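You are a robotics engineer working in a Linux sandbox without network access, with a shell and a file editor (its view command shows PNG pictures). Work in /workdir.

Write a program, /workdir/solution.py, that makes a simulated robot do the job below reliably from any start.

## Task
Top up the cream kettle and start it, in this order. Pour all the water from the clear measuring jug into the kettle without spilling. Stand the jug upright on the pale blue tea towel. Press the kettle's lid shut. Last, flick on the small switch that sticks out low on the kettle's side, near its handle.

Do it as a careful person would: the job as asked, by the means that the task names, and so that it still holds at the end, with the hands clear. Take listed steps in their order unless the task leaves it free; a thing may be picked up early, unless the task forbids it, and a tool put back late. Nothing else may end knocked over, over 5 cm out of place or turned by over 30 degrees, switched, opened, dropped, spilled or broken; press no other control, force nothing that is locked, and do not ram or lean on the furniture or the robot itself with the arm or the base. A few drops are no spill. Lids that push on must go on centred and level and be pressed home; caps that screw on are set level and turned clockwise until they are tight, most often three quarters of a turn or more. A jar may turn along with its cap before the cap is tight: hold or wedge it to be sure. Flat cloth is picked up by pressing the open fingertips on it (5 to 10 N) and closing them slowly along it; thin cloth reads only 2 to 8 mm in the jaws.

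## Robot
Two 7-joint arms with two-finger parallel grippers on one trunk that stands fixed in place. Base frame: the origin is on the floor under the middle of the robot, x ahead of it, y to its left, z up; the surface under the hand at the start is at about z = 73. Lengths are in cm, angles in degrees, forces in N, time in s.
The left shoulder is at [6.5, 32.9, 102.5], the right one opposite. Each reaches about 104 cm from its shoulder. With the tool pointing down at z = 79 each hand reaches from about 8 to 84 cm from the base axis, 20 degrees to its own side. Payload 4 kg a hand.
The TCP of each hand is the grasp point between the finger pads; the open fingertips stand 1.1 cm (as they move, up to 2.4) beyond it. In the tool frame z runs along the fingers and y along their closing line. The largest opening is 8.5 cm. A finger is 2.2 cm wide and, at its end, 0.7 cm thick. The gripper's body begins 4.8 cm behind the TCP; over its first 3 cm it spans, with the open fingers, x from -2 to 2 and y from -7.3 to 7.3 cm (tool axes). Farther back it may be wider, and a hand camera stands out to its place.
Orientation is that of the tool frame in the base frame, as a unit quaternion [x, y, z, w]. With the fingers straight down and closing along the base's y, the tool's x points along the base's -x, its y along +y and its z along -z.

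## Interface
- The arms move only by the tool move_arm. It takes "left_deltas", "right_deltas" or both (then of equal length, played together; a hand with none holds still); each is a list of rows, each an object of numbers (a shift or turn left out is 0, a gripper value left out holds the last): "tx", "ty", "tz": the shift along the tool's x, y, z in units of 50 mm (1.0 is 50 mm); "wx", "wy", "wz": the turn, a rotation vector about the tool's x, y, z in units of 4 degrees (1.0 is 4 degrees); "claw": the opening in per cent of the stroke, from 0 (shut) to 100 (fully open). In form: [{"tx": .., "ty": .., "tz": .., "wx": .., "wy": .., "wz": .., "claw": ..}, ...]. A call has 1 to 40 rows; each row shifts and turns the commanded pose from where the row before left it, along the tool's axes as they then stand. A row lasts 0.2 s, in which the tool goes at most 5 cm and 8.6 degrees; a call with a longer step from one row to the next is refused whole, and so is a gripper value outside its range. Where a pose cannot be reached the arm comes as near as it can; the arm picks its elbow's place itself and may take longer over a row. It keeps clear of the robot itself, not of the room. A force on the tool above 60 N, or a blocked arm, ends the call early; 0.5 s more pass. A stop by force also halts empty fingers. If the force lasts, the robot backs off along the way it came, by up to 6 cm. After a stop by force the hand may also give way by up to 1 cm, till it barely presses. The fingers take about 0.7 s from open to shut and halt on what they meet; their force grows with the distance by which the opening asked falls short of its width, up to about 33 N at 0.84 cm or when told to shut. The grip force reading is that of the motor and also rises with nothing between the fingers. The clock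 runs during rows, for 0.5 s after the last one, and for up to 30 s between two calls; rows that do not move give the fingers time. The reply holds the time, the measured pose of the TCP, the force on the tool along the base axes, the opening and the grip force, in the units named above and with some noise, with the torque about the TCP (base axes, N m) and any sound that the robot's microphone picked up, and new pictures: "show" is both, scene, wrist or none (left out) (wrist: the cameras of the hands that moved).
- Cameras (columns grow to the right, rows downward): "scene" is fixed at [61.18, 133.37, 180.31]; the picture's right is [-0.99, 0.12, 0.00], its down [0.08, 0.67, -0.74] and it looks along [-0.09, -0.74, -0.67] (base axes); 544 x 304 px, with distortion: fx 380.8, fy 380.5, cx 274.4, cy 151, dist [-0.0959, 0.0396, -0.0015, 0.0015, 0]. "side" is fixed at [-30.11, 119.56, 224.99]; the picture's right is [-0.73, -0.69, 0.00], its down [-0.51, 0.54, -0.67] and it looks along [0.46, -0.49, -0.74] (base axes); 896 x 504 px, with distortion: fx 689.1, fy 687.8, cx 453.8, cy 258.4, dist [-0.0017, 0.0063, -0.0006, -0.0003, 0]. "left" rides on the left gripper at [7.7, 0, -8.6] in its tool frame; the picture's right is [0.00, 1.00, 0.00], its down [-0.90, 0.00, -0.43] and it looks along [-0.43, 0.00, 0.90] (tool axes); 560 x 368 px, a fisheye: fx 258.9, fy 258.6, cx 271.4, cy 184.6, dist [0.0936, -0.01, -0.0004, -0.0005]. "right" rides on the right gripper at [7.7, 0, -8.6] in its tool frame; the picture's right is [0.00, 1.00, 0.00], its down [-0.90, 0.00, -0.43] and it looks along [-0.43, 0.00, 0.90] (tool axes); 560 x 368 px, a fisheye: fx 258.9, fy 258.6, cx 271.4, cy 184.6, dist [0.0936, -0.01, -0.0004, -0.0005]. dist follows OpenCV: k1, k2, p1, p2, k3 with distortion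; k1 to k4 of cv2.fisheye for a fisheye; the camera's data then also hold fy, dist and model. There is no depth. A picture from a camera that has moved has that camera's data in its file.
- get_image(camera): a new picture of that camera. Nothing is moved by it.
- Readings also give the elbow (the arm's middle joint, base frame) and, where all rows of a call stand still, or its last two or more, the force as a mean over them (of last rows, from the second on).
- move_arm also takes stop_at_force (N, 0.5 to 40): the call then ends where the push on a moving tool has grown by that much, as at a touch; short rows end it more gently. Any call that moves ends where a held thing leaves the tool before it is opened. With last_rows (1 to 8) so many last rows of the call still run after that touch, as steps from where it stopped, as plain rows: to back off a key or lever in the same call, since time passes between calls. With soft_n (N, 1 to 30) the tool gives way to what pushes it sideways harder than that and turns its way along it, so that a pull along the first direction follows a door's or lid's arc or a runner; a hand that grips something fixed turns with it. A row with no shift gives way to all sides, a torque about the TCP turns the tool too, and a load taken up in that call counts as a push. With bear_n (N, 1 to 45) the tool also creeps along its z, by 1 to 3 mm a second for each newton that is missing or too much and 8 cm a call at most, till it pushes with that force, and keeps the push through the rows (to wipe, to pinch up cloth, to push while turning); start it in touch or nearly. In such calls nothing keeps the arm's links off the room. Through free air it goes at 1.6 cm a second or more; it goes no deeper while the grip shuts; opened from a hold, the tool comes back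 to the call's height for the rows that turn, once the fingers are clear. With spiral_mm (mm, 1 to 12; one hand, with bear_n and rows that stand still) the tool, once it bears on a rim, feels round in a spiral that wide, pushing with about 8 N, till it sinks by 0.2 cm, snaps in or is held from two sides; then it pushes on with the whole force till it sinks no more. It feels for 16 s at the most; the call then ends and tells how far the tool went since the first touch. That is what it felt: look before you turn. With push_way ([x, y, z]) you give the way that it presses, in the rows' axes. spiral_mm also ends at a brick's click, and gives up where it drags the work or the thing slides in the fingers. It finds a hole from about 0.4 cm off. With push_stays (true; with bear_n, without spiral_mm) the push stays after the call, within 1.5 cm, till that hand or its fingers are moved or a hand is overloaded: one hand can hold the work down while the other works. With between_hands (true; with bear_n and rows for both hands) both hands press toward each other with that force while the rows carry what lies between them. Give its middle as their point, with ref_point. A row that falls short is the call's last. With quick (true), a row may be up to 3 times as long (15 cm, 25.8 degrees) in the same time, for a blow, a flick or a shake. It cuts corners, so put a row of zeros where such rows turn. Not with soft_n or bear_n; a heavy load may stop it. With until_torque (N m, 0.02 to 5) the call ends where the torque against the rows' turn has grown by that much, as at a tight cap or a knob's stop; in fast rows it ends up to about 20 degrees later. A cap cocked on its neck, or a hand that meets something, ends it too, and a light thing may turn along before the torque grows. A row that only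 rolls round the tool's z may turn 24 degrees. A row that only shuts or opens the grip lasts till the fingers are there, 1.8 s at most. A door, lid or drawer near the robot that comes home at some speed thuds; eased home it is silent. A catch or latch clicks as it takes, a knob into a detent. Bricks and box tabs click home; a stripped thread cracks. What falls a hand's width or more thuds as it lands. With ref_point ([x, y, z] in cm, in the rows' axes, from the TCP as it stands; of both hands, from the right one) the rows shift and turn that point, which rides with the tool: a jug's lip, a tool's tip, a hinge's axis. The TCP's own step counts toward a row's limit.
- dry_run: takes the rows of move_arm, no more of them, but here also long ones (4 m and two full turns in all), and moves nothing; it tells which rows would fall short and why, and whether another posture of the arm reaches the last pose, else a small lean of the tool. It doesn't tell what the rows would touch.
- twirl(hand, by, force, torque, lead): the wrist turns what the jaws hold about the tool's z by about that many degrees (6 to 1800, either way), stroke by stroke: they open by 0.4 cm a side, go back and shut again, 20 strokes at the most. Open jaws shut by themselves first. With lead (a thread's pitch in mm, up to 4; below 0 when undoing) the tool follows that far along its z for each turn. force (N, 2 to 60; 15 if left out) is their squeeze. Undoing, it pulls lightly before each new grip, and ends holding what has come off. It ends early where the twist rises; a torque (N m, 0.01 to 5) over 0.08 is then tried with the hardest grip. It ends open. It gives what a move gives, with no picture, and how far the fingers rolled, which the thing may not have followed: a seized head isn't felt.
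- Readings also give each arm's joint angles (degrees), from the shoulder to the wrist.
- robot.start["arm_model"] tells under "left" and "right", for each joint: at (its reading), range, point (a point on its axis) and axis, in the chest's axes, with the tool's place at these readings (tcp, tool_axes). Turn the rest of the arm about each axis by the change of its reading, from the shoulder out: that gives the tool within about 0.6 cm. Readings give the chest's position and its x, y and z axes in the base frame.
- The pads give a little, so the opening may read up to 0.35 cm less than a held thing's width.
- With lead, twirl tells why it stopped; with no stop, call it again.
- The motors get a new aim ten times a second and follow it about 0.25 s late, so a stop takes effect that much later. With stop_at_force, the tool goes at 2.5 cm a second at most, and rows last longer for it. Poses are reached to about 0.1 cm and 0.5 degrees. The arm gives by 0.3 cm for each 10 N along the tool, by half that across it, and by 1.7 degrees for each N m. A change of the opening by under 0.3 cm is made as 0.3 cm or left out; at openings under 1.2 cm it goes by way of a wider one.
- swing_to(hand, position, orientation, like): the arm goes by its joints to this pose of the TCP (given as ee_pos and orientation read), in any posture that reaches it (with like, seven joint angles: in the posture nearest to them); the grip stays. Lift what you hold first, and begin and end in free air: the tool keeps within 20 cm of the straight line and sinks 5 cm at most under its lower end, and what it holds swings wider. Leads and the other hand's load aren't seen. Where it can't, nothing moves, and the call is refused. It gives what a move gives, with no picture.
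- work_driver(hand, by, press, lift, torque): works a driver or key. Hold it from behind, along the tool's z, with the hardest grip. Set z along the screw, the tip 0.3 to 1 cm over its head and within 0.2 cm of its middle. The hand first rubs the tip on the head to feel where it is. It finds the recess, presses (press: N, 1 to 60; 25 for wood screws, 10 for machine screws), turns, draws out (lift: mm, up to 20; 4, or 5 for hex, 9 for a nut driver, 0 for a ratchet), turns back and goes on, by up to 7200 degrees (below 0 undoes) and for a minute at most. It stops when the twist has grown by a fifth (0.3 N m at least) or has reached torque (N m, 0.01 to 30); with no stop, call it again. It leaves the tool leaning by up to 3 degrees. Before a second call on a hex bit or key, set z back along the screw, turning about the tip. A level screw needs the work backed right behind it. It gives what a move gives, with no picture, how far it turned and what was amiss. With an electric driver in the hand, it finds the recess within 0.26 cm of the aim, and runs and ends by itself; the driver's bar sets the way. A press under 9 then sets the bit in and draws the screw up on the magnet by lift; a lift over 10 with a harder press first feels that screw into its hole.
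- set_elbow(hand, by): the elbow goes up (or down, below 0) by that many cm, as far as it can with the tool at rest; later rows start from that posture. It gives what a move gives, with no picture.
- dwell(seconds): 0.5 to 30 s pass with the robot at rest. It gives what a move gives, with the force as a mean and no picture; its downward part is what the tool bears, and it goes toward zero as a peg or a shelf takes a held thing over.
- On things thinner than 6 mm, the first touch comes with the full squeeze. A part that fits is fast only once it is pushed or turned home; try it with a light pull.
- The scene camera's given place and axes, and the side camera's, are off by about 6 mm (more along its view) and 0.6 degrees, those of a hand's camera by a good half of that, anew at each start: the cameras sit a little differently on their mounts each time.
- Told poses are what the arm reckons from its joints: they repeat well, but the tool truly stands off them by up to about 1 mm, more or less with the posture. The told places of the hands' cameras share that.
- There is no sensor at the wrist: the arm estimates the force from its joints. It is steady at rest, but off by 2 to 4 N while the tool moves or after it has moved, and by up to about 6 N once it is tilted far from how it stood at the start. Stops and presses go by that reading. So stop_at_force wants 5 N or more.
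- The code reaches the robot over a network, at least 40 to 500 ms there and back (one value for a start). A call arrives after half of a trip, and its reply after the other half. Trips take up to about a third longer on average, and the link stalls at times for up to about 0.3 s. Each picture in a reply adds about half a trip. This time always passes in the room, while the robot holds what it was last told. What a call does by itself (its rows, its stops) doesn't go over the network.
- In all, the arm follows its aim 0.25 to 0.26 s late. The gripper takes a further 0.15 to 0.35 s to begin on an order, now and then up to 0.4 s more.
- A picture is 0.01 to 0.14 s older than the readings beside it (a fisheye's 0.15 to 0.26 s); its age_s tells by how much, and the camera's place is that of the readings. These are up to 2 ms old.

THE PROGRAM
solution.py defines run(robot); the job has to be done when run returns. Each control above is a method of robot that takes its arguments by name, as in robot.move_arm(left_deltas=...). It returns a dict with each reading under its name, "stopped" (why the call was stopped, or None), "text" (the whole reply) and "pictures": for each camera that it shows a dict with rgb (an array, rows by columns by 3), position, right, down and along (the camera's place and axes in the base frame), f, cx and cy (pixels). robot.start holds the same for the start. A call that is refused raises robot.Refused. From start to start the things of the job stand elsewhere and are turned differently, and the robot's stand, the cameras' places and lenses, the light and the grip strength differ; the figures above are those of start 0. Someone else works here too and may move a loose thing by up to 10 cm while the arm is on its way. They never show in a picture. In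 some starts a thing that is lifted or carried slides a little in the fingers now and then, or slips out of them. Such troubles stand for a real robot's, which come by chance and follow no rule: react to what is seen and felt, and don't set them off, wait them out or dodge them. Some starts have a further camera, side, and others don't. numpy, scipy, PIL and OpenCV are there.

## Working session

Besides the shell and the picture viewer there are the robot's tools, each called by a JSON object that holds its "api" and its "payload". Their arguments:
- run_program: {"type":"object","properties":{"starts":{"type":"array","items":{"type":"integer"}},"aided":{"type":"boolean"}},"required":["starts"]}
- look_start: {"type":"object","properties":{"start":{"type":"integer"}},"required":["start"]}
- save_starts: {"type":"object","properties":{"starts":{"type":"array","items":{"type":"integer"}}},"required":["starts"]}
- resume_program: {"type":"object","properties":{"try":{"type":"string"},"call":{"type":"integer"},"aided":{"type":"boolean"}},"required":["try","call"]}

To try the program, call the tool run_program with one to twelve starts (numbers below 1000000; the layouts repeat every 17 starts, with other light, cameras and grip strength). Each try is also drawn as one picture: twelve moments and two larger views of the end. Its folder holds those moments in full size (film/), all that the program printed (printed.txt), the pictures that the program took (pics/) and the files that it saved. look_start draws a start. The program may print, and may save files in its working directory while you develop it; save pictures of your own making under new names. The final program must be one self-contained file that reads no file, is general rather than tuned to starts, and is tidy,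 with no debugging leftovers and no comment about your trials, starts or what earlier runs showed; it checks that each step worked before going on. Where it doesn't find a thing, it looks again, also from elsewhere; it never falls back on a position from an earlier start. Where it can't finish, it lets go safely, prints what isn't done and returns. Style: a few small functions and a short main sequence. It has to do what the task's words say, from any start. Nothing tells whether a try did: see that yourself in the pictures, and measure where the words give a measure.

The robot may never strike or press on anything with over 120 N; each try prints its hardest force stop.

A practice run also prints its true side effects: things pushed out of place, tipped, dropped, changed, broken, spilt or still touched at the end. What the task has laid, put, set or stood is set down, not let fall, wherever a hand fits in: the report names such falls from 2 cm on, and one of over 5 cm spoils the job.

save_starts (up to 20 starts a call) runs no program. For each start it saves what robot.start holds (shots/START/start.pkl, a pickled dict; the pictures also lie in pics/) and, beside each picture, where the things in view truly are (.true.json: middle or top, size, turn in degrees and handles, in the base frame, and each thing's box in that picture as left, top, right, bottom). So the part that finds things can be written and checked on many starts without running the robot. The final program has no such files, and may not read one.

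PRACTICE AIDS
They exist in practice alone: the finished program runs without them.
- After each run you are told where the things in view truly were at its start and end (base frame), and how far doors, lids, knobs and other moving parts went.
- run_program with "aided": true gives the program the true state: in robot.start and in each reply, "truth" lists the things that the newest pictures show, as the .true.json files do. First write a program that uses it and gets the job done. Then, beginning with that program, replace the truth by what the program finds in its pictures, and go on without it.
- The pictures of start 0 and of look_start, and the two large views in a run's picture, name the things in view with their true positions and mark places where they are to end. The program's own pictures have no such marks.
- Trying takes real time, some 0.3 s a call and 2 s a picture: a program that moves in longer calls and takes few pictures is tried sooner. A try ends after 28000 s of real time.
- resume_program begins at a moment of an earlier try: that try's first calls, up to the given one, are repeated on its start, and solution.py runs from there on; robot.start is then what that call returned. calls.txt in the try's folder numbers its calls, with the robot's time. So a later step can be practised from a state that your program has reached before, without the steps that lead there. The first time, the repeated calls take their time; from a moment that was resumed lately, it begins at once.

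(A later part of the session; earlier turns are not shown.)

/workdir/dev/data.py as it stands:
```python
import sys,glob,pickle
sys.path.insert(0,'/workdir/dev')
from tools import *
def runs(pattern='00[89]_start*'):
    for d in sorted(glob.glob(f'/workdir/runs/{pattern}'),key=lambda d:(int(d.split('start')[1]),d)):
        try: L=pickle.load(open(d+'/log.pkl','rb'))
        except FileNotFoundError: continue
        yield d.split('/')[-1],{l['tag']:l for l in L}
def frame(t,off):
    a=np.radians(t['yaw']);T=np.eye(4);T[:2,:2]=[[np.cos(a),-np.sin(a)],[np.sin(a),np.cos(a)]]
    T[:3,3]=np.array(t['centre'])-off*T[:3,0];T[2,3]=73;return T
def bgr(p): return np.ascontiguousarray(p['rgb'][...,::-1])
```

View /workdir/tmp/m.png

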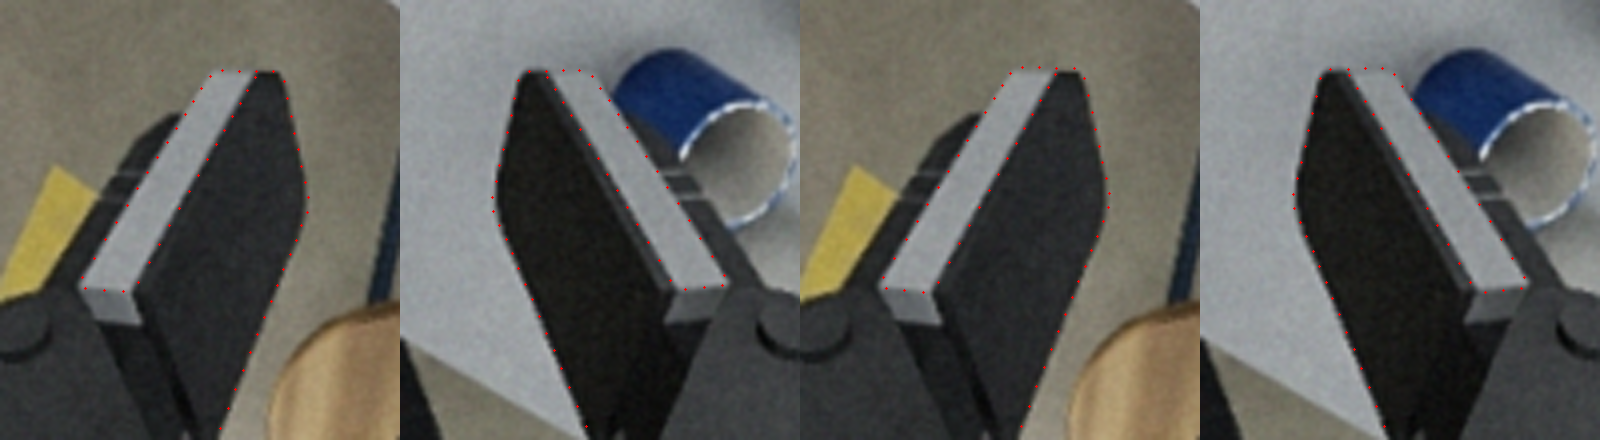

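```bash
cd /workdir && cat dev/build.sh && cat dev/p1_core.py
```

```text
#!/bin/sh
# build.sh [debug]
cd /workdir/dev; cat p1_core.py p2_sight.py p3_things.py p4_steps.py > ../final.py
cp ../final.py ../solution.py; [ "$1" = debug ] && cat p5_debug.py >> ../solution.py
wc -l ../solution.py
"""Pour the measuring jug into the kettle, stand it on the towel, shut the lid, switch on.

Lengths are in cm and angles in degrees; poses are 4 x 4 matrices in the base frame.
The frames of the jug and of the kettle lie on the table under their axis, x toward the handle.
"""
from collections import namedtuple

import numpy as np
from scipy import ndimage
from scipy.spatial.transform import Rotation

X, Y, Z = np.eye(3)
TABLE = 73.0


class Trouble(Exception):
    """A step did not work out."""


# ---------------------------------------------------------------- geometry

def unit(v):
    return np.asarray(v, float) / np.linalg.norm(v, axis=-1, keepdims=True)


def heading(angle):
    a = np.radians(angle)
    return np.stack([np.cos(a), np.sin(a), 0 * a], -1)


def azimuth(v):
    return np.degrees(np.arctan2(v[1], v[0]))


def wrap(angle):
    return (angle + 180) % 360 - 180


def pose(place=(0, 0, 0), turn=(0, 0, 0)):
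    """The pose with this origin and this rotation vector."""
    T = np.eye(4)
    T[:3, :3] = Rotation.from_rotvec(turn, degrees=True).as_matrix()
    T[:3, 3] = place
    return T


def turn_of(T):
    return Rotation.from_matrix(T[:3, :3]).as_rotvec(degrees=True)


def apply(T, points):
    return np.asarray(points, float) @ T[:3, :3].T + T[:3, 3]


def raised(T, by):
    return pose(Z * by) @ T


def backed(T, by):
    return T @ pose(-Z * by)


def pointing(place, course, pitch, roll=0):
    """A tool pose that points along a course, pitched down; with no roll the camera is on top."""
    return pose(place, Z * course) @ pose(turn=Y * (90 + pitch)) @ pose(turn=Z * (180 + roll))


def apart(A, B):
    """The distance and the angle between two poses."""
    return np.linalg.norm(A[:3, 3] - B[:3, 3]), np.linalg.norm(turn_of(np.linalg.inv(A) @ B))


def agree(A, B, cm, degrees):
    distance, angle = apart(A, B)
    return distance <= cm and angle <= degrees


def eased(steps):
    """Fractions of a way that starts and ends gently, its longest step 1 / steps."""
    n = max(1, int(np.ceil(steps * np.pi / 2)))
    return (1 - np.cos(np.pi * np.arange(1, n + 1) / n)) / 2


def line(A, B, cm=4.5, degrees=8.0):
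    distance, angle = apart(A, B)
    shift, turn = B[:3, 3] - A[:3, 3], turn_of(np.linalg.inv(A) @ B)
    return [pose(shift * u) @ A @ pose(turn=turn * u) for u in eased(max(distance / cm, angle / degrees))]


# ---------------------------------------------------------------- the arms

SHOULDER = np.array([6.0, 33.0, 102.5])
UPPER_ARM, FOREARM, HAND = 42.1, 31.4, 31.0
FINGERTIP = 2.4
CAMERA_PLACE, CAMERA_DIP = np.array([7.7, 0, -8.6]), 25.5
MIRROR = np.diag([1.0, -1, 1, 1])
CLEAR = 114  # the height from which the empty hand may swing freely


def wrist_of(T):
    return apply(T, -Z * HAND) - SHOULDER


def posture(T, bend=1):
    """The left arm's joint angles for a tool pose, with the elbow up and the wrist bent this way."""
    wrist = wrist_of(T)
    span = np.clip(np.linalg.norm(wrist), 15, UPPER_ARM + FOREARM - 0.1)
    rise = np.arccos((UPPER_ARM ** 2 + span ** 2 - FOREARM ** 2) / (2 * UPPER_ARM * span))
    q2 = np.degrees(np.arccos(unit(wrist)[2]) - rise)
    q4 = np.degrees(np.arccos((span ** 2 - UPPER_ARM ** 2 - FOREARM ** 2) / (2 * UPPER_ARM * FOREARM)))
    M = pose(turn=-Y * (q2 + q4)) @ pose(turn=-Z * azimuth(wrist)) @ T @ pose(turn=Z * 180)
    q5, q6, q7 = azimuth(bend * M[:, 2]), np.degrees(np.arccos(np.clip(M[2, 2], -1, 1))), 180 - azimuth(bend * M[2])
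    return np.array([-azimuth(wrist), q2, 0, q4, q5, bend * q6, wrap(q7)])


def slack(path):
    """Roughly how many cm the left arm has to spare at the worst of these tool poses."""
    def spare(T):
        wrist = wrist_of(T)
        span = np.linalg.norm(wrist)
        return min(span - 25.5, 72 - span, (115 - abs(posture(T)[5])) / 3, 53 - wrist[1], wrist[0] + 14)
    return min(map(spare, path))


def sweep(A, B, cm=3.0, degrees=5.0):
    """A way for the left hand that leads the wrist round the shoulder instead of past it."""
    a, b = wrist_of(A), wrist_of(B)
    ends = np.array([[np.hypot(*w[:2]), azimuth(w), w[2]] for w in (a, b)])
    turn = turn_of(B @ np.linalg.inv(A))

    def at(u):
        radius, angle, height = ends[0] + u * (ends[1] - ends[0])
        T = pose(turn=turn * u) @ A
        T[:3, 3] = SHOULDER + radius * heading(angle) + height * Z + HAND * T[:3, 2]
        return T
    longest = max(apart(at(u), at(u + 0.1))[0] for u in np.arange(0, 1, 0.1))
    return [at(u) for u in eased(max(10 * longest / cm, np.linalg.norm(turn) / degrees))]


def viewpoint(target, course, dip, distance):
    """The tool pose whose camera looks at a target from this distance."""
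    sight = heading(course) * np.cos(np.radians(dip)) - Z * np.sin(np.radians(dip))
    return pointing(target - sight * distance, course, dip - CAMERA_DIP) @ pose(-CAMERA_PLACE)


def overhead(T):
    """A pose in the free air above this one, drawn in toward the shoulder where the reach is short."""
    above = raised(T, max(0, CLEAR - T[2, 3]))
    while slack([above]) < 1 and np.hypot(*wrist_of(above)[:2]) > 35:
        above = pose(-2 * heading(azimuth(wrist_of(above)))) @ above
    return above


def straight_wrist(joints):
    """A high pose of the left hand near these joint angles in which the wrist can change its bend."""
    course = np.clip(-joints[0], 10, 40)
    elbow = apply(pointing(SHOULDER, course, -80), Z * UPPER_ARM)
    T = backed(pointing(elbow, course, 15, joints[4] + joints[6]), -FOREARM - HAND)
    return T, [-course, 10, 0, 95, joints[4], 0, joints[6]]


class Arm:
    """One arm: moves it along lists of tool poses and keeps its latest readings."""

    def __init__(self, robot, side):
        self.robot, self.side, self.mount = robot, side, np.eye(4)
        self.read(robot.start)
        self.aim = self.pose

    def read(self, reply):
        turn = Rotation.from_quat(reply[self.side + "_orientation"]).as_rotvec(degrees=True)
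        self.pose = pose(reply[self.side + "_ee_pos"], turn)
        self.joints = np.array(reply[self.side + "_joint angles"])
        self.gap, self.stopped = reply[self.side + "_finger_gap"], reply.get("stopped")

    def rows(self, path, claw):
        steps = [np.linalg.inv(A) @ B for A, B in zip([self.aim] + path, path)]
        rows = [dict(zip(("tx", "ty", "tz", "wx", "wy", "wz"), np.r_[S[:3, 3] / 5, turn_of(S) / 4].tolist()))
                for S in steps]
        return rows if claw is None else [dict(row, claw=claw) for row in rows]

    def feel(self, path, claw=None, **options):
        """Follow the path and tell whether something stopped the hand on its way."""
        for first in range(0, len(path), 40):
            part = path[first:first + 40]
            self.read(self.robot.move_arm(**{self.side + "_deltas": self.rows(part, claw)}, **options))
            self.aim = self.pose if self.stopped else part[-1]
            if self.stopped:
                return True
        return False

    def check_arrival(self):
        if self.stopped or not agree(self.pose, self.aim, 1.0, 3.5):
            self.aim = self.pose
            raise Trouble(self.stopped or f"the {self.side} hand did not reach its pose")

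    def follow(self, path, claw=None):
        self.feel(path, claw)
        self.check_arrival()

    def go(self, T, cm=4.5, claw=None):
        self.follow(line(self.aim, T, cm), claw)

    def touch(self, T, force):
        """Creep toward a pose and tell whether the hand met something with this force."""
        return self.feel(line(self.aim, T, 0.4), stop_at_force=force)

    def grip(self, claw):
        self.feel([self.aim] * 6, claw)

    def swing(self, T, like=None):
        """Go by the joints, through free air, to a pose."""
        if like is None:
            like = posture(T if self.side == "left" else MIRROR @ T @ MIRROR)
        quaternion = Rotation.from_matrix(T[:3, :3]).as_quat()
        try:
            self.read(self.robot.swing_to(hand=self.side, position=T[:3, 3].tolist(),
                                          orientation=quaternion.tolist(), like=list(map(float, like))))
        except self.robot.Refused as refusal:
            raise Trouble(str(refusal)) from refusal
        self.aim = T
        self.check_arrival()

    def travel(self, T, bend=1):
        """Take the empty left hand to a pose by way of the free air above the things."""
        if self.aim[2, 3] < CLEAR - 1:
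            self.go(overhead(self.aim))
        like = posture(overhead(T), bend)
        if self.joints[5] * bend < 0:
            self.swing(*straight_wrist((self.joints + like) / 2))
        self.swing(overhead(T), like)
        if T[2, 3] < CLEAR:
            self.go(T)

    def lift_elbow(self):
        self.read(self.robot.set_elbow(hand=self.side, by=25))

    def look(self):
        return View(self.robot.get_image(camera=self.side)["pictures"][self.side], self.pose, self.mount)
```

```bash
cd /workdir && cat dev/p2_sight.py && cat dev/p3_things.py
```

```text
# ---------------------------------------------------------------- matching outlines to pictures

def saturated(field, grains):
    """A field in which whatever stands well out of the picture's grain counts about alike."""
    return field / (abs(field) + grains * max(np.median(abs(field[field != 0])), 0.05))


def placed(poses, points):
    """Points of a thing's own frame in the base frame, for each of its poses."""
    flat = points.reshape(-1, 3) @ poses[:, :3, :3].transpose(0, 2, 1) + poses[:, None, :3, 3]
    return flat.reshape(len(poses), *points.shape)


class View:
    """A hand camera's picture with its thin bright lines and its edges, as fields of doubled directions."""

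    def __init__(self, picture, tool, mount):
        self.picture, self.tool, self.mount = picture, tool, mount
        self.camera = np.eye(4)
        self.camera[:3] = np.transpose([picture[key] for key in ("right", "down", "along", "position")])
        self.grey = picture["rgb"].mean(2)
        dx, dy, dxx, dxy, dyy = (ndimage.gaussian_filter(self.grey, 1.1, order)
                                 for order in ((0, 1), (1, 0), (0, 2), (1, 1), (2, 0)))
        bend, slope = dyy - dxx - 2j * dxy, dx + 1j * dy
        ridge = np.clip(-dxx - dyy, 0, abs(bend))
        self.fields = {("lines", 0): saturated(ridge * np.exp(1j * np.angle(bend)), 3),
                       ("edges", 0): saturated(slope * np.exp(1j * np.angle(slope)), 5)}

    def pixels(self, points):
        """Where points of the base frame are in the fisheye picture, as column + 1j * row."""
        x, y, z = np.moveaxis(apply(np.linalg.inv(self.camera @ self.mount), points), -1, 0)
        lens, aside = self.picture, np.hypot(x, y) + 1e-9
        angle = np.arctan2(aside, z)
        scale = angle / aside * np.polyval([*lens["dist"][::-1], 1], angle ** 2)
        return lens["cx"] + lens["f"] * scale * x + 1j * (lens["cy"] + lens["fy"] * scale * y)

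    def brightness(self, points):
        at = self.pixels(points)
        return ndimage.map_coordinates(self.grey, [at.imag, at.real], order=1, mode="nearest")

    def support(self, outline, poses, slop=0):
        """How well the picture bears out an outline, give or take slop cm, at each pose: about 0 to 1."""
        votes = []
        for kind, pieces in outline.items():
            points = placed(poses, pieces)
            distance = np.linalg.norm(points[len(poses) // 2] - self.camera[:3, 3], axis=-1).mean()
            blur = np.ceil(slop * self.picture["f"] / distance)
            if (kind, blur) not in self.fields:
                self.fields[kind, blur] = ndimage.gaussian_filter(self.fields[kind, 0], blur)
            ends = self.pixels(points)
            middle, along = ends.mean(-1), ends[..., 1] - ends[..., 0] + 1e-9
            found = ndimage.map_coordinates(self.fields[kind, blur], [middle.imag, middle.real], order=1)
            votes.append(-(found * along.conj() / along).real)
        return np.concatenate(votes, 1).mean(1)


def grid(*axes):
    return np.stack(np.meshgrid(*axes, indexing="ij"), -1).reshape(-1, len(axes))


def span(reach, step):
    return np.arange(-round(reach / step), round(reach / step) + 1) * float(step)


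def poses(places, turns):
    T = np.tile(np.eye(4), (len(places), 1, 1))
    T[:, :3, :3], T[:, :3, 3] = Rotation.from_rotvec(turns, degrees=True).as_matrix(), places
    return T


def on_table(numbers):
    """The upright poses for rows of x, y and turn."""
    return poses(numbers * [1, 1, 0] + Z * TABLE, numbers * Z)


def climb(score, best, steps):
    """The nearest peak of a score of several numbers, and its height."""
    moves = grid(*[(0, -1, 1)] * len(best)) * steps
    for size in (1, 1 / 2, 1 / 4, 1 / 8):
        for _ in range(12):
            scores = score(best + size * moves)
            best = best + size * moves[scores.argmax()]
            if scores.argmax() == 0:
                break
    return best, scores.max()


def peaks(score, middle, reach, steps, count):
    """The best few numbers of a grid that are not each other's neighbours; score takes them and a slop."""
    trials = middle + grid(*map(span, reach, steps))
    scores = np.concatenate([score(part, steps[0] / 2) for part in np.array_split(trials, len(trials) // 500 + 1)])
    found = []
    while len(found) < count and scores.max() > -np.inf:
        found.append(trials[scores.argmax()])
        scores[(abs(trials - found[-1]) <= 3.5 * np.asarray(steps)).all(1)] = -np.inf
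    return found


def match(score, middle, reach, steps, count=6):
    """The best numbers within reach of the middle and their score, searched on a grid and then finely."""
    starts = [climb(lambda p: score(p, steps[0] / 2), start, np.divide(steps, 2))[0]
              for start in peaks(score, middle, reach, steps, count)]
    return max((climb(lambda p: score(p, 0), start, np.divide(steps, 3)) for start in starts), key=lambda r: r[1])


# ---------------------------------------------------------------- the things and how they are found

# A thing's rings look alike at any turn and serve to spot it; its whole outline gives its pose.
Thing = namedtuple("Thing", "name rings outline")


def strokes(points):
    """The short straight pieces that join these points."""
    return np.stack([points[:-1], points[1:]], 1)


def polyline(*corners, step=0.25):
    return np.concatenate([strokes(np.linspace(a, b, int(np.linalg.norm(np.subtract(b, a)) / step) + 2))
                           for a, b in zip(corners, corners[1:])])


def ring(height, radius, step, first=0, last=360):
    """An arc round z; radius is a number or a table of radii by the angle from the spout."""
    angles = np.arange(first, last + 1, step)
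    radii = radius if np.isscalar(radius) else np.interp(abs(angles - 180), *zip(*radius))
    return strokes(heading(angles) * np.reshape(radii, (-1, 1)) + Z * height)


def both_sides(*pieces):
    return np.concatenate([*pieces, *(part * [1, -1, 1] for part in pieces)])


FINGER_PADS = {"edges": both_sides(polyline([0.95, 4.47, 1], [0.95, 4.47, -2.48], [0.95, 5.01, -2.48], [0.95, 5.01, 1],
                                            [0.95, 4.19, 1], [-0.95, 4.19, 1], [-0.95, 4.19, -2.48]))}

JUG_FOOT, JUG_BAR, JUG_LIP = 4.95, np.array([9.5, 0, 9.0]), np.array([-7.1, 0, 14.5])
JUG_RIM = [(0, 7.02), (4, 6.96), (10, 6.66), (16, 6.31), (21, 6.15), (27, 5.97), (33, 5.87)]
JUG_HANDLE = both_sides(polyline([6.3, 1, 13.4], [8.8, 1, 13.4], step=0.2), polyline([10, 1, 11], [10, 1, 4], step=0.7))
JUG = Thing("the jug",
            {"lines": ring(14.4, 5.9, 10), "edges": np.r_[ring(14.4, 5.9, 20), ring(0.4, JUG_FOOT, 30)]},
            {"lines": ring(14.4, JUG_RIM, 4),
             "edges": np.r_[ring(14.4, JUG_RIM, 9), ring(0.4, JUG_FOOT, 18), JUG_HANDLE]})

MOUTH, HINGE, KNOB = 21.2, np.array([6.2, 0, 21.5]), np.array([-7.45, 0, 2.6])  # the knob from the hinge
SWITCH = pose(11.3 * heading(-60) + 4.2 * Z, -60 * Z)
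KETTLE_RIM = np.array([(0, 7.9), (5, 7.7), (12, 7.1), (20, 6.45), (30, 5.95), (42, 5.72), (50, 5.7)])
KETTLE_FOOT = ring(3.25, 7.9, 10)
PADDLE = apply(SWITCH, both_sides(polyline([-1.5, 1.2, -0.3], [1.25, 1.2, -0.3], [1.25, 0, -0.3])))
BARE_RIM = {"lines": both_sides(ring(MOUTH, 5.7, 6, 50, 130))}
OPEN_KETTLE = Thing("the kettle",
                    {"lines": ring(MOUTH, 5.7, 10), "edges": KETTLE_FOOT},
                    {"lines": ring(MOUTH, KETTLE_RIM, 4, 40, 320),
                     "edges": np.r_[ring(MOUTH, KETTLE_RIM - [0, 0.3], 8, 40, 320), KETTLE_FOOT, PADDLE]})
SHUT_KETTLE = Thing("the kettle",
                    {"edges": np.r_[ring(MOUTH, 5.9, 10), KETTLE_FOOT]},
                    {"lines": ring(MOUTH, KETTLE_RIM, 4, 140, 220),
                     "edges": np.r_[ring(MOUTH, 5.9, 4, -130, 130), KETTLE_FOOT, PADDLE]})

# Two rows of points inside each of the towel's hems and two outside.
TOWEL_HEMS = np.array([[apply(pose(turn=Z * turn), grid([offset], span(12, 2), [0])) for offset in (11, 13.6, 16.4, 19)]
                       for turn in (0, 90, 180, 270)])

WORK_AREA = pose([57, 30, TABLE])
LOOKOUTS = [viewpoint(np.array([62, 45, 87]), 12, 75, 48), viewpoint(np.array([40, 56, 87]), 35, 103, 45),
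            viewpoint(np.array([34, 47, 87]), 35, 92, 43)]
RIGHT_LOOKOUTS = [viewpoint(np.array([x, y, TABLE]), course, dip, 50)
                  for x, y, course, dip in ((40, -22, 10, 92), (48, -30, 0, 85), (40, -8, 30, 85), (36, -30, -10, 100))]


def camera_mount(views):
    """How the camera sits off its told place, from where it sees the pads of the open fingers."""
    def score(numbers, slop):
        errors = poses(numbers[:, :3], numbers[:, 3:] * Z)
        return np.mean([view.support(FINGER_PADS, view.camera @ view.mount @ errors @ np.linalg.inv(view.camera)
                                     @ view.tool, slop) for view in views], 0)
    numbers, _ = match(score, np.zeros(4), [1.2, 1.2, 1.6, 0], [0.12, 0.12, 0.4, 0.6])
    return np.linalg.inv(pose(numbers[:3], Z * numbers[3]))


def find(views, thing, near, reach=12, least=0.28):
    """The pose of a thing that stands within reach of a place, or None if the views do not show it."""
    def score(outline):
        return lambda numbers, slop: np.mean([view.support(outline, on_table(numbers), slop) for view in views], 0)
    expected = np.r_[near[:2, 3], azimuth(near[:, 0])]
    fits = [match(score(thing.outline), expected, [0.9, 0.9, 6], [0.3, 0.3, 2])]
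    fits += [match(score(thing.outline), spot, [0.4, 0.4, 180], [0.4, 0.4, 4])
             for spot in peaks(score(thing.rings), expected, [reach, reach, 0], [0.5, 0.5, 1], 4)]
    numbers, support = max(fits, key=lambda fit: fit[1])
    return on_table(numbers[None])[0] if support > least else None


def survey(arm, *things):
    """Look over the table with the empty left hand, from new places as long as a thing is missing."""
    for turn in (0, -15, 10, -35):
        views = []
        for lookout in LOOKOUTS:
            arm.travel(pose(SHOULDER, Z * turn) @ pose(-SHOULDER) @ lookout)
            if arm.gap < 8.3:
                arm.grip(100)
            views.append(arm.look())
        arm.mount = camera_mount(views)
        for view in views:
            view.mount = arm.mount
        found = [find(views, thing, WORK_AREA, 46, 0.23) for thing in things]
        missing = [thing.name for thing, place in zip(things, found) if place is None]
        if not missing:
            return found
    raise Trouble(f"{missing[0]} was not found")


def confirm(arm, thing, place, cm, degrees):
    """The pose of a thing as the hand's camera sees it now, which has to be about the one expected."""
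    seen = find([arm.look()], thing, place)
    if seen is None or not agree(seen, place, cm, degrees):
        raise Trouble(f"{thing.name} is not where it was")
    return seen


def find_towel(arm):
    """The middle of the pale square of cloth, looked for with the right hand's camera."""
    def score(numbers, slop):
        inner, hem, outer = -np.diff(np.moveaxis(view.brightness(placed(on_table(numbers), TOWEL_HEMS)), 2, 0), axis=0)
        sides = (hem / (abs(hem) + abs(inner) + abs(outer) + 1)).mean(2)
        return (sides.mean(1) + sides.min(1)) / 2
    for lookout in RIGHT_LOOKOUTS:
        if not agree(arm.aim, lookout, 1, 1):
            arm.swing(lookout)
        view = arm.look()
        numbers, support = match(score, np.array([55, -10, 0]), [28, 36, 45], [2, 2, 9])
        if support > 0.55:
            return np.r_[numbers[:2], TABLE + 0.3]
    raise Trouble("the towel was not found")
```

```bash
cd /workdir && cat dev/p4_steps.py && cat dev/p5_debug.py
```

```text
# ---------------------------------------------------------------- taking the jug

# Tool poses in the jug's frame. One finger goes through the handle, so the jug cannot swing out of the grip.
HOLD = pose(JUG_BAR, Y * 2.5) @ backed(pointing((0, 0, 0), -90, 25), 1)
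OPEN_HOLD = pose(X * 0.5) @ HOLD
READY = backed(OPEN_HOLD, 7)
HOVER = viewpoint(np.array([9.5, 4, 14.5]), -90, 70, 33)
PINCHES = [(lean, pointing([9.4, 0, 11.8], 0, 90 - lean, roll)) for roll in (0, 180) for lean in (0, 14)]
CARRY = 36.5  # the height of the jug's foot that clears the open lid

# The hand as balls: their middles in the tool frame and their radii.
HAND_BALLS = np.array([[0, 3, 0, 2], [0, -3, 0, 2], [0, 5, -6, 2.3], [0, -5, -6, 2.3], [8, 0, -10, 3],
                       [-4.4, 0, -10, 2.3], [6.4, 4.3, -15, 3], [6.4, -4.3, -15, 3], [0, 0, -20, 4.5], [0, 0, -30, 4.5]])


def room(path, kettle):
    """How many cm the hand keeps off the kettle at the worst of these poses."""
    offsets = placed(np.array(path), HAND_BALLS[:, :3]) - kettle[:3, 3]
    return (np.linalg.norm(offsets[..., :2], axis=-1) - HAND_BALLS[:, 3]).min() - 8


def turning(jug, by, pinch):
    return [jug @ pose(turn=Z * by * u) @ pinch for u in np.r_[0, eased(abs(by) / 7)]]


def plan_turn(jug, kettle):
    """How far to turn the jug on its spot so that its handle can be taken, and with which pinch."""
    def grasp_cost(by):
        hover, ready, hold = (jug @ pose(turn=Z * by) @ T for T in (HOVER, READY, HOLD))
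        skew = wrap(azimuth(hold[:, 2]) - azimuth(wrist_of(hold)) + 80)
        spare = min(slack([hover, ready, hold, raised(hold, 26)]), room([ready, hold], kettle) + 2, (62 - abs(skew)) / 4)
        return 4 * max(0, (4 if by else 1) - spare) + abs(by) / 30

    def turn_cost(by, pinch):
        path = turning(jug, by, pinch)
        path = path[::3] + [path[-1], raised(path[-1], 10)]
        rolls = np.unwrap([posture(T)[6] for T in path], period=360)
        spare = min(slack(path + [raised(path[0], 10)]), room(path, kettle), (172 - abs(rolls).max()) / 3)
        return 1 + 4 * max(0, 2 - spare)
    turns = sorted((by for by in range(-240, 241, 10) if by), key=grasp_cost)[:12]
    options = [(grasp_cost(by) + turn_cost(by, pinch) + lean / 30, by, pinch) for by in turns for lean, pinch in PINCHES]
    return min([(grasp_cost(0), 0, None)] + options, key=lambda option: option[0])[1:]


def approach(arm, jug, far, near, bend, claw):
    """Bring the open fingers up to the jug, with a look from far and a look from near."""
    arm.travel(jug @ far, bend)
    jug = confirm(arm, JUG, jug, 2, 8)
    arm.go(jug @ near, claw=claw)
    confirm(arm, JUG, jug, 0.8, 16)
    return jug


def turn_jug(arm, jug, by, pinch):
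    """Pinch the handle from above and lead it round, with the jug standing on the table."""
    jug = approach(arm, jug, raised(pinch, 20), raised(pinch, 7), 1, 70)
    arm.go(jug @ pinch)
    arm.grip(0)
    if not 1.8 < arm.gap < 2.6:
        raise Trouble("the fingers missed the jug's handle")
    arm.follow(turning(jug, by, pinch))
    arm.grip(70)
    arm.go(raised(arm.aim, 10))
    return confirm(arm, JUG, jug @ pose(turn=Z * by), 5, 40)


def holds_jug(arm):
    return 0.6 < arm.gap < 1.6


def take_jug(arm, jug, kettle):
    """Lift the jug by its handle, and tell where it stood."""
    for _ in range(3):
        by, pinch = plan_turn(jug, kettle)
        if not by:
            break
        jug = turn_jug(arm, jug, by, pinch)
    jug = approach(arm, jug, HOVER, READY, -1, 40)
    arm.go(jug @ OPEN_HOLD, 2)
    arm.follow(line(arm.aim, jug @ HOLD, 0.2) + [jug @ HOLD] * 4, 0)
    if not holds_jug(arm) or arm.feel(line(arm.aim, raised(arm.aim, 3), 1)) or not holds_jug(arm):
        arm.touch(jug @ HOLD, 6)
        release(arm, jug)
        raise Trouble("the jug is not in the hand")
    return jug


# ---------------------------------------------------------------- pouring and setting down

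def in_hand(arm):
    """The tool's pose in the frame of the jug, which may have slid and swung between the fingers."""
    def slid(numbers):
        return poses(JUG_BAR + numbers[:, :2] @ [Y, Z], numbers[:, 2:] * X) @ pose(-JUG_BAR)
    for _ in range(3):
        if not holds_jug(arm):
            raise Trouble("the jug has slipped out of the hand")
        view, jug = arm.look(), arm.pose @ np.linalg.inv(HOLD)
        numbers, support = match(lambda p, slop: view.support(JUG.outline, jug @ slid(p), slop),
                                 np.array([0, -0.8, 10]), [1.5, 1.8, 22], [0.3, 0.3, 2])
        if support > 0.22:
            return np.linalg.inv(slid(numbers[None])[0]) @ HOLD
        arm.go(jug @ pose(turn=-10 * Z) @ HOLD)
    raise Trouble("the jug cannot be made out in the hand")


def pouring(kettle, tilt):
    """The jug's pose at this tilt: its lip sinks toward the mouth and pours toward the open lid."""
    height = np.interp(tilt, [0, 20, 30, 40, 50, 60, 80], [CARRY + JUG_LIP[2] - MOUTH, 19, 12.5, 8.5, 6, 4.5, 2.5])
    return kettle @ pose([-1.5, 0, MOUTH + height], Z * 188) @ pose(turn=-Y * tilt) @ pose(-JUG_LIP)


def carry_to_kettle(arm, kettle):
    """Carry the jug up beside the kettle and take a fresh look at where that stands."""
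    arm.go(raised(arm.aim, 23), 3)
    course = azimuth(kettle[:3, 3] - SHOULDER)
    for turn, distance in ((45, 32), (30, 30), (55, 26)):
        beside = pose(apply(kettle, Z * CARRY) - distance * heading(course + 5), Z * (course + turn))
        arm.follow(sweep(arm.aim, beside @ HOLD))
        seen = find([arm.look()], OPEN_KETTLE, kettle)
        if seen is not None:
            return seen
    raise Trouble("the kettle was not found")


def pour(arm, kettle):
    """Tip the jug slowly till it is past level, let it drain, and right it again."""
    held = in_hand(arm)
    arm.follow(sweep(arm.aim, pouring(kettle, 0) @ held))
    for tilts in (45 * eased(18), range(46, 76), [*range(76, 106)] + [105] * 5, 105 - 105 * eased(26)):
        arm.follow([pouring(kettle, tilt) @ held for tilt in tilts])
        if not holds_jug(arm):
            raise Trouble("the jug has slipped out of the hand")


def release(arm, jug):
    """Open the fingers, bring them well under the top of the handle and draw them out."""
    aside = pose(0.5 * jug[:3, 0]) @ arm.aim
    arm.follow(line(arm.aim, aside, 0.2) + [aside] * 3, 40)
    arm.go(raised(aside, min(0, (jug @ HOLD)[2, 3] - aside[2, 3])), 1)
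    arm.go(backed(arm.aim, 12), 2)


def set_down(arm, place):
    """Carry the jug over a place, lower it till it stands and let go."""
    arm.follow(sweep(arm.aim, raised(place, CARRY) @ HOLD, 4, 7))
    arm.go(raised(place, 18) @ HOLD)
    arm.lift_elbow()
    held = in_hand(arm)
    lean = max(0, 13 + np.degrees(np.arcsin(held[2, 2])))  # what is left of a swing if the wrist is to stay up
    standing = place @ pose(Z * JUG_FOOT * np.sin(np.radians(lean)), X * lean) @ held
    arm.go(raised(standing, 4.5))
    for _ in range(3):
        arm.touch(raised(standing, -1.8), 6)
        if arm.pose[2, 3] < standing[2, 3] + 1.2:
            break
    else:
        raise Trouble("the jug does not come down to the table")
    release(arm, place)


def stand_on_towel(left, right):
    towel = find_towel(right)
    right.swing(pointing([36, -52, 119], -115, 90))
    place = pose(towel, Z * (azimuth(towel - SHOULDER) + 70))
    set_down(left, place)
    for view_from in (left.aim, pose(4 * Z + 5 * place[:3, 0]) @ left.aim, place @ HOVER):
        left.go(view_from)
        jug = find([left.look()], JUG, place, 6, 0.26)
        if jug is not None and apart(jug, place)[0] < 8:
            return left.go(place @ HOVER)
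    raise Trouble("the jug is not seen standing on the towel")


# ---------------------------------------------------------------- the lid and the switch

def over_kettle(kettle):
    return viewpoint(apply(kettle, Z * MOUTH), azimuth(kettle[:3, 3] - SHOULDER), 75, 32)


def at_knob(kettle, angle, off):
    """The pose with the shut fingertips this far off the lid's knob when the lid is open by this angle."""
    tips = apply(kettle @ pose(HINGE, Y * angle), KNOB + Z * off)
    return pointing(tips, azimuth(kettle[:3, 3] - SHOULDER), 60) @ pose([0.5, 0, -FINGERTIP])


def shut_lid(arm, kettle):
    """Lead the lid down along its arc, press it home, and see that it covers the rim."""
    arm.travel(over_kettle(kettle))
    arm.grip(100)
    kettle = confirm(arm, OPEN_KETTLE, kettle, 5, 20)
    arm.go(raised(at_knob(kettle, 82, 3), 8), claw=0)
    arm.go(at_knob(kettle, 82, 3))
    arm.follow([at_knob(kettle, 82, 2)] + [at_knob(kettle, angle, 1.2) for angle in np.linspace(82, 0, 22)])
    pressed = arm.touch(at_knob(kettle, 0, -1.5), 10)
    arm.go(raised(arm.aim, 6))
    arm.go(over_kettle(kettle), claw=100)
    kettle = confirm(arm, SHUT_KETTLE, kettle, 5, 20)
    if not pressed or arm.look().support(BARE_RIM, kettle[None])[0] > 0.35:
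        raise Trouble("the lid is not shut")
    return kettle


def switch_on(arm, kettle):
    """Press the switch down with the shut fingertips and see that its lamp is lit."""
    press = kettle @ SWITCH @ backed(pointing((0, 0, 0), 180, 73, 180), FINGERTIP)
    above = raised(press, 1.5)
    arm.travel(backed(press, 22))
    confirm(arm, SHUT_KETTLE, kettle, 1.2, 6)
    arm.go(backed(above, 7), claw=0)
    arm.go(above)
    arm.touch(raised(press, -1.3), 8)
    arm.go(above)
    arm.go(backed(above, 7))
    paddle = arm.look().brightness(apply(kettle @ SWITCH, grid(span(0.9, 0.1) - 0.3, span(0.7, 0.1), [-0.9])))
    arm.go(backed(press, 30))
    if paddle.max() - np.median(paddle) < 70:
        raise Trouble("the switch's lamp is not lit")


# ---------------------------------------------------------------- the job

def withdraw(arm):
    """Let go of what the fingers touch and draw back from it."""
    if arm.aim[2, 3] < TABLE + 30:
        if 0.3 < arm.gap < 3:
            arm.grip(45)
        arm.feel(line(arm.aim, backed(arm.aim, 10), 2))
    arm.aim = arm.pose


def persist(step, arm, thing, place, *more):
    """Do a step on a thing; where it fails, draw back, look for the thing afresh and try again."""
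    for _ in range(4):
        try:
            return step(arm, place, *more)
        except Trouble as trouble:
            print(f"Trying again: {trouble}")
            withdraw(arm)
            place, = survey(arm, thing)
    return step(arm, place, *more)


def let_go(arm, home):
    """Put the jug back if it is still held, and take the hand clear."""
    try:
        if home is not None and holds_jug(arm):
            arm.go(raised(arm.aim, max(2, TABLE + CARRY - arm.aim[2, 3])), 2)
            set_down(arm, home)
        withdraw(arm)
        arm.go(overhead(arm.aim))
    except (Trouble, arm.robot.Refused) as trouble:
        print(f"The hand could not be taken clear: {trouble}")


def run(robot):
    left, right, home = Arm(robot, "left"), Arm(robot, "right"), None
    to_do = ["pour the water", "stand the jug on the towel", "shut the lid", "switch the kettle on"]
    try:
        right.swing(RIGHT_LOOKOUTS[0])
        jug, kettle = survey(left, JUG, OPEN_KETTLE)
        home = persist(take_jug, left, JUG, jug, kettle)
        kettle = carry_to_kettle(left, kettle)
        pour(left, kettle)
        to_do.pop(0)
        stand_on_towel(left, right)
        to_do.pop(0)
        kettle = persist(shut_lid, left, SHUT_KETTLE, kettle)
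        to_do.pop(0)
        persist(switch_on, left, SHUT_KETTLE, kettle)
        print("Done: the kettle is topped up, shut and switched on, and the jug stands on the towel.")
    except (Trouble, robot.Refused) as trouble:
        let_go(left, home)
        print(f"Stopped because {trouble}. Not done: {', '.join(to_do)}.")


# ---- development only
import sys as _sys, time as _time, builtins as _b
_OUT = []
def _log(*a): _OUT.append(" ".join(map(str, a)))
def _r(T): return None if T is None else np.round([*T[:3, 3], azimuth(T[:, 0])], 1).tolist()
_LAST = []
_match0 = match
def match(*a, **k):
    r = _match0(*a, **k); _LAST.append(r); return r
def _wrap(name):
    f = globals()[name]
    def g(*a, **k):
        _LAST.clear(); t = _time.process_time(); who = _sys._getframe(1).f_code.co_name
        if who in ("confirm", "<listcomp>"): who = _sys._getframe(2).f_code.co_name
        try: r = f(*a, **k)
        finally:
            fits = sorted(_LAST, key=lambda r: -r[1])
            if fits:
                other = [x[1] for x in fits if np.hypot(*(x[0] - fits[0][0])[:2]) > 1.5]
                _log(name, who, a[1].name if name == "find" else "", np.round(fits[0][0], 2).tolist(), "score", round(fits[0][1], 2), "next", round(other[0], 2) if other else "-", "cpu", round(_time.process_time() - t, 1))
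        return r
    globals()[name] = g
for _n in ("find", "camera_mount", "find_towel", "in_hand"): _wrap(_n)
_plan0 = plan_turn
def plan_turn(j, k):
    r = _plan0(j, k); _log("plan", r[0]); return r
_touch0 = Arm.touch
def _touch(s, T, force):
    r = _touch0(s, T, force); _log("touch", force, r, "above end", round(s.pose[2, 3] - T[2, 3], 2)); return r
Arm.touch = _touch
_swing0 = Arm.swing
def _swing(s, T, like=None):
    try: _swing0(s, T, like)
    finally: _log("  swing", s.side, np.round(s.joints).astype(int).tolist(), "" if like is None else np.round(like).astype(int).tolist())
Arm.swing = _swing
def print(*a):
    _log(*a); _b.print(*a)
_run0 = run
def run(robot):
    _OUT.clear()
    try: _run0(robot)
    finally: open("out.txt", "w").write("\n".join(_OUT) + "\n")
```

```bash
cd /workdir && cat dev/live.py && cat tmp/stats.py && ls runs | tail -30 && ls runs/011_1707* && cat runs/011_1707*/out.txt
```

```text
"""final.py + loaders for the pictures of un-aided runs"""
import sys;sys.path.insert(0,'/workdir/dev')
from data import *
exec(open('/workdir/final.py').read())
np.set_printoptions(linewidth=200,suppress=True,precision=2)
_l=next(runs())[1]['over1'];_v=View(_l['pic'],_l['tool'],np.eye(4));CAM_IN_TOOL=np.linalg.inv(_l['tool'])@_v.camera
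def views_of(run,cam='left',mount=np.eye(4)):
    V=[]
    for f in sorted(glob.glob(f'/workdir/runs/{run}/pics/*_{cam}.png')):
        v=View(load(f),None,mount);v.tool=v.camera@np.linalg.inv(CAM_IN_TOOL);v.name=f[-12:-4];V.append(v)
    return V
def overlay(v,outline,T,box=None,s=1,gain=None):
    pts=np.concatenate([apply(T,p.mean(1)) for p in outline.values()]);at=v.pixels(pts)
    if box is None: box=(0,0,*v.picture['rgb'].shape[1::-1])
    return crop(v.picture,box,s,False,gain,[(np.c_[at.real,at.imag],(0,0,255))])
def numbers(F): return np.r_[F[:2,3],azimuth(F[:,0])]
import sys,glob,re,collections,numpy as np
S=collections.defaultdict(list)
for pat in sys.argv[1:]:
  for d in sorted(glob.glob(f'/workdir/runs/{pat}')):
    try: T=open(d+'/out.txt').read().split('\n')
    except FileNotFoundError: print(d,'no log');continue
    prev=None
    for l in T:
        m=re.match(r'(\w+ \w+ ?(?:the \w+)?) +(\[.*\]) score (\S+) next (\S+)',l)
        if m:
            k=m[1].strip();S[k].append((float(m[3]),0 if m[4]=='-' else float(m[4])))
            if k=='in_hand set_down': S['slip'].append((eval(m[2])[2],eval(m[2])[2]))
        elif l.startswith('touch'):
            w=l.split();S[f'touch {w[1]} {w[2]}'].append((float(w[-1]),)*2)
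        elif l.startswith(('Trying','Stopped','The hand')): print(d[-14:],l[:150])
for k,v in S.items():
    v=np.array(v);print(f'{k:36s} n {len(v):3d} low',np.sort(v[:,0])[:4],'med',round(np.median(v[:,0]),2),'2nd high',np.sort(v[:,1])[-3:])
008_start2
008_start3
008_start4
008_start5
008_start6
008_start7
008_start8
009_start10
009_start11
009_start12
009_start13
009_start14
009_start15
009_start16
009_start9
010_start13
010_start16
010_start9
011_start1700
011_start1701
011_start1702
011_start1703
011_start1704
011_start1705
011_start1706
011_start1707
011_start1708
011_start1709
011_start1710
011_start1711ls: cannot access 'runs/011_1707*': No such file or directory
```

```bash
cd /workdir; cat dev/lab.py | head -80; nproc; free -g
```

```text
from data import *
exec(open('/workdir/dev/p1_core_aided.py').read()); exec(open('/workdir/dev/p2_sight_old.py').read())
np.set_printoptions(linewidth=200,suppress=True,precision=2)
def on_table(p): return poses(np.c_[p[:,:2],np.full(len(p),TABLE)],p[:,2:3]*Z)
def numbers(F): return np.r_[F[:2,3],azimuth(F[:,0])]
def overlay(v,outline,T,box=None,s=1,gain=None):
    pts=np.concatenate([apply(T,p.mean(1)) for p in outline.values()]);at=v.pixels(pts)
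    if box is None: box=(0,0,*v.picture['rgb'].shape[1::-1])
    return crop(v.picture,box,s,False,gain,[(np.c_[at.real,at.imag],(0,0,255))])
JUG_RADII=[(0,7.02),(4,6.96),(10,6.66),(16,6.31),(21,6.15),(27,5.97),(33,5.87)]
KETTLE_RADII=[(0,8.1),(5,7.9),(12,7.25),(20,6.6),(30,6.05),(42,5.75),(50,5.7)]
JUG={'lines':ring(14.4,JUG_RADII,step=4)}
KETTLE={'lines':ring(21.2,KETTLE_RADII,40,320,step=4)}
JUG_RING={'lines':ring(14.4,5.87,step=9)}
KETTLE_RING={'lines':ring(21.2,5.7,step=9)}
def jug_of(l): return frame(l['last']['measuring jug'],1.5)
def kettle_of(l): return frame(l['last']['kettle'],3.2)
PAD=np.concatenate([polyline([0.95,4.47,1.0],[0.95,4.47,-2.48],[0.95,5.01,-2.48],[0.95,5.01,1.0],[0.95,4.19,1.0],[-0.95,4.19,1.0],[-0.95,4.19,-2.48],step=.25)])
FINGERS={'edges':np.concatenate([PAD,PAD*[1,-1,1]])}
def calibrate(views,roll=True):
    def score(p,blur):
        E=poses(p[:,:3],p[:,3:]*Z if p.shape[1]>3 else 0*p)
        return np.mean([v.support(FINGERS,v.camera@E@np.linalg.inv(v.camera)@T,blur) for v,T in views],0)
    p,s=match(score,np.zeros(3),[1.2,1.2,1.6],[.12,.12,.4],6)
    if roll: p,s=climb(lambda p:score(p,0),np.r_[p,0],[.02,.02,.05,.2])
    return np.linalg.inv(pose(p[:3],Z*(p[3] if roll else 0))),s
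def mount_of(n,L,cache={}):
    f='/workdir/tmp/fmounts.pkl'
    if not cache and os.path.exists(f): cache.update(pickle.load(open(f,'rb')))
    if n not in cache:
        cache[n]=calibrate([(View(L[t]['pic']),L[t]['tool']) for t in('over1','over2')])[0];pickle.dump(cache,open(f,'wb'))
    return cache[n]
def mirrored(pieces): return np.concatenate([pieces,pieces*[1,-1,1]])
JUG_HANDLE=mirrored(np.concatenate([polyline([6.3,1,13.4],[8.8,1,13.4],step=.2),polyline([10,1,11],[10,1,4],step=.7)]))
JUG={'lines':ring(14.4,JUG_RADII,step=4),'edges':np.concatenate([ring(14.4,JUG_RADII,step=9),ring(0.4,4.95,step=18),JUG_HANDLE])}
JUG_RING={'lines':ring(14.4,5.9,step=10),'edges':np.concatenate([ring(14.4,5.9,step=20),ring(0.4,4.95,step=30)])}
def find(views,rough,fine,near,reach,count=4,all=False):
    def score(outline): return lambda p,blur:np.mean([v.support(outline,on_table(p),blur) for v in views],0)
    trials=np.r_[near[:2],0]+grid(span(reach,.4),span(reach,.4),[0])
    spots=peaks(lambda p:score(rough)(p,.2),trials,[.8,.8,1],count)
    R=[match(score(fine),s,[.4,.4,180],[.4,.4,4],3) for s in spots]
    R.sort(key=lambda r:-r[1])
    return R if all else R[0]
KETTLE_RADII=[(0,7.9),(5,7.7),(12,7.1),(20,6.45),(30,5.95),(42,5.72),(50,5.7)]
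PADDLE=apply(pose(turn=Z*-60),polyline([9.7,1.2,4.2],[12.4,1.2,4.2],[12.4,-1.2,4.2],[9.7,-1.2,4.2],step=.25))
def inset(radii,by): return [(a,r-by) for a,r in radii]
KETTLE={'lines':ring(21.2,KETTLE_RADII,40,320,step=4),'edges':np.concatenate([PADDLE,ring(21.2,inset(KETTLE_RADII,.3),40,320,step=8)])}
KETTLE_RING={'lines':ring(21.2,5.7,step=10),'edges':ring(0,8.7,step=20)}
PADDLE=apply(pose(turn=Z*-60),polyline([9.8,1.2,3.9],[12.55,1.2,3.9],[12.55,-1.2,3.9],[9.8,-1.2,3.9],step=.25))
FOOT=ring(3.25,7.9,step=10)
KETTLE={'lines':ring(21.2,KETTLE_RADII,40,320,step=4),'edges':np.concatenate([PADDLE,FOOT,ring(21.2,inset(KETTLE_RADII,.3),40,320,step=8)])}
SHUT={'lines':ring(21.2,KETTLE_RADII,140,220,step=4),'edges':np.concatenate([PADDLE,FOOT,ring(21.2,5.9,-130,130,step=4)])}
KETTLE_RING={'lines':ring(21.2,5.7,step=10),'edges':FOOT}
def find(views,rough,fine,near,reach,count=4,all=False):
    def score(outline): return lambda p,blur:np.mean([v.support(outline,on_table(p),blur) for v in views],0)
    trials=np.r_[near[:2],0]+grid(span(reach,.4),span(reach,.4),[0])
    spots=peaks(lambda p:score(rough)(p,.2),trials,[.8,.8,1],count)
    R=[match(score(fine),s,[.4,.4,180],[.4,.4,4],6) for s in spots]
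    R.sort(key=lambda r:-r[1])
    return R if all else R[0]
2
               total        used        free      shared  buff/cache   available
Mem:               3           0           3           0           0           3
Swap:              0           0           0
```

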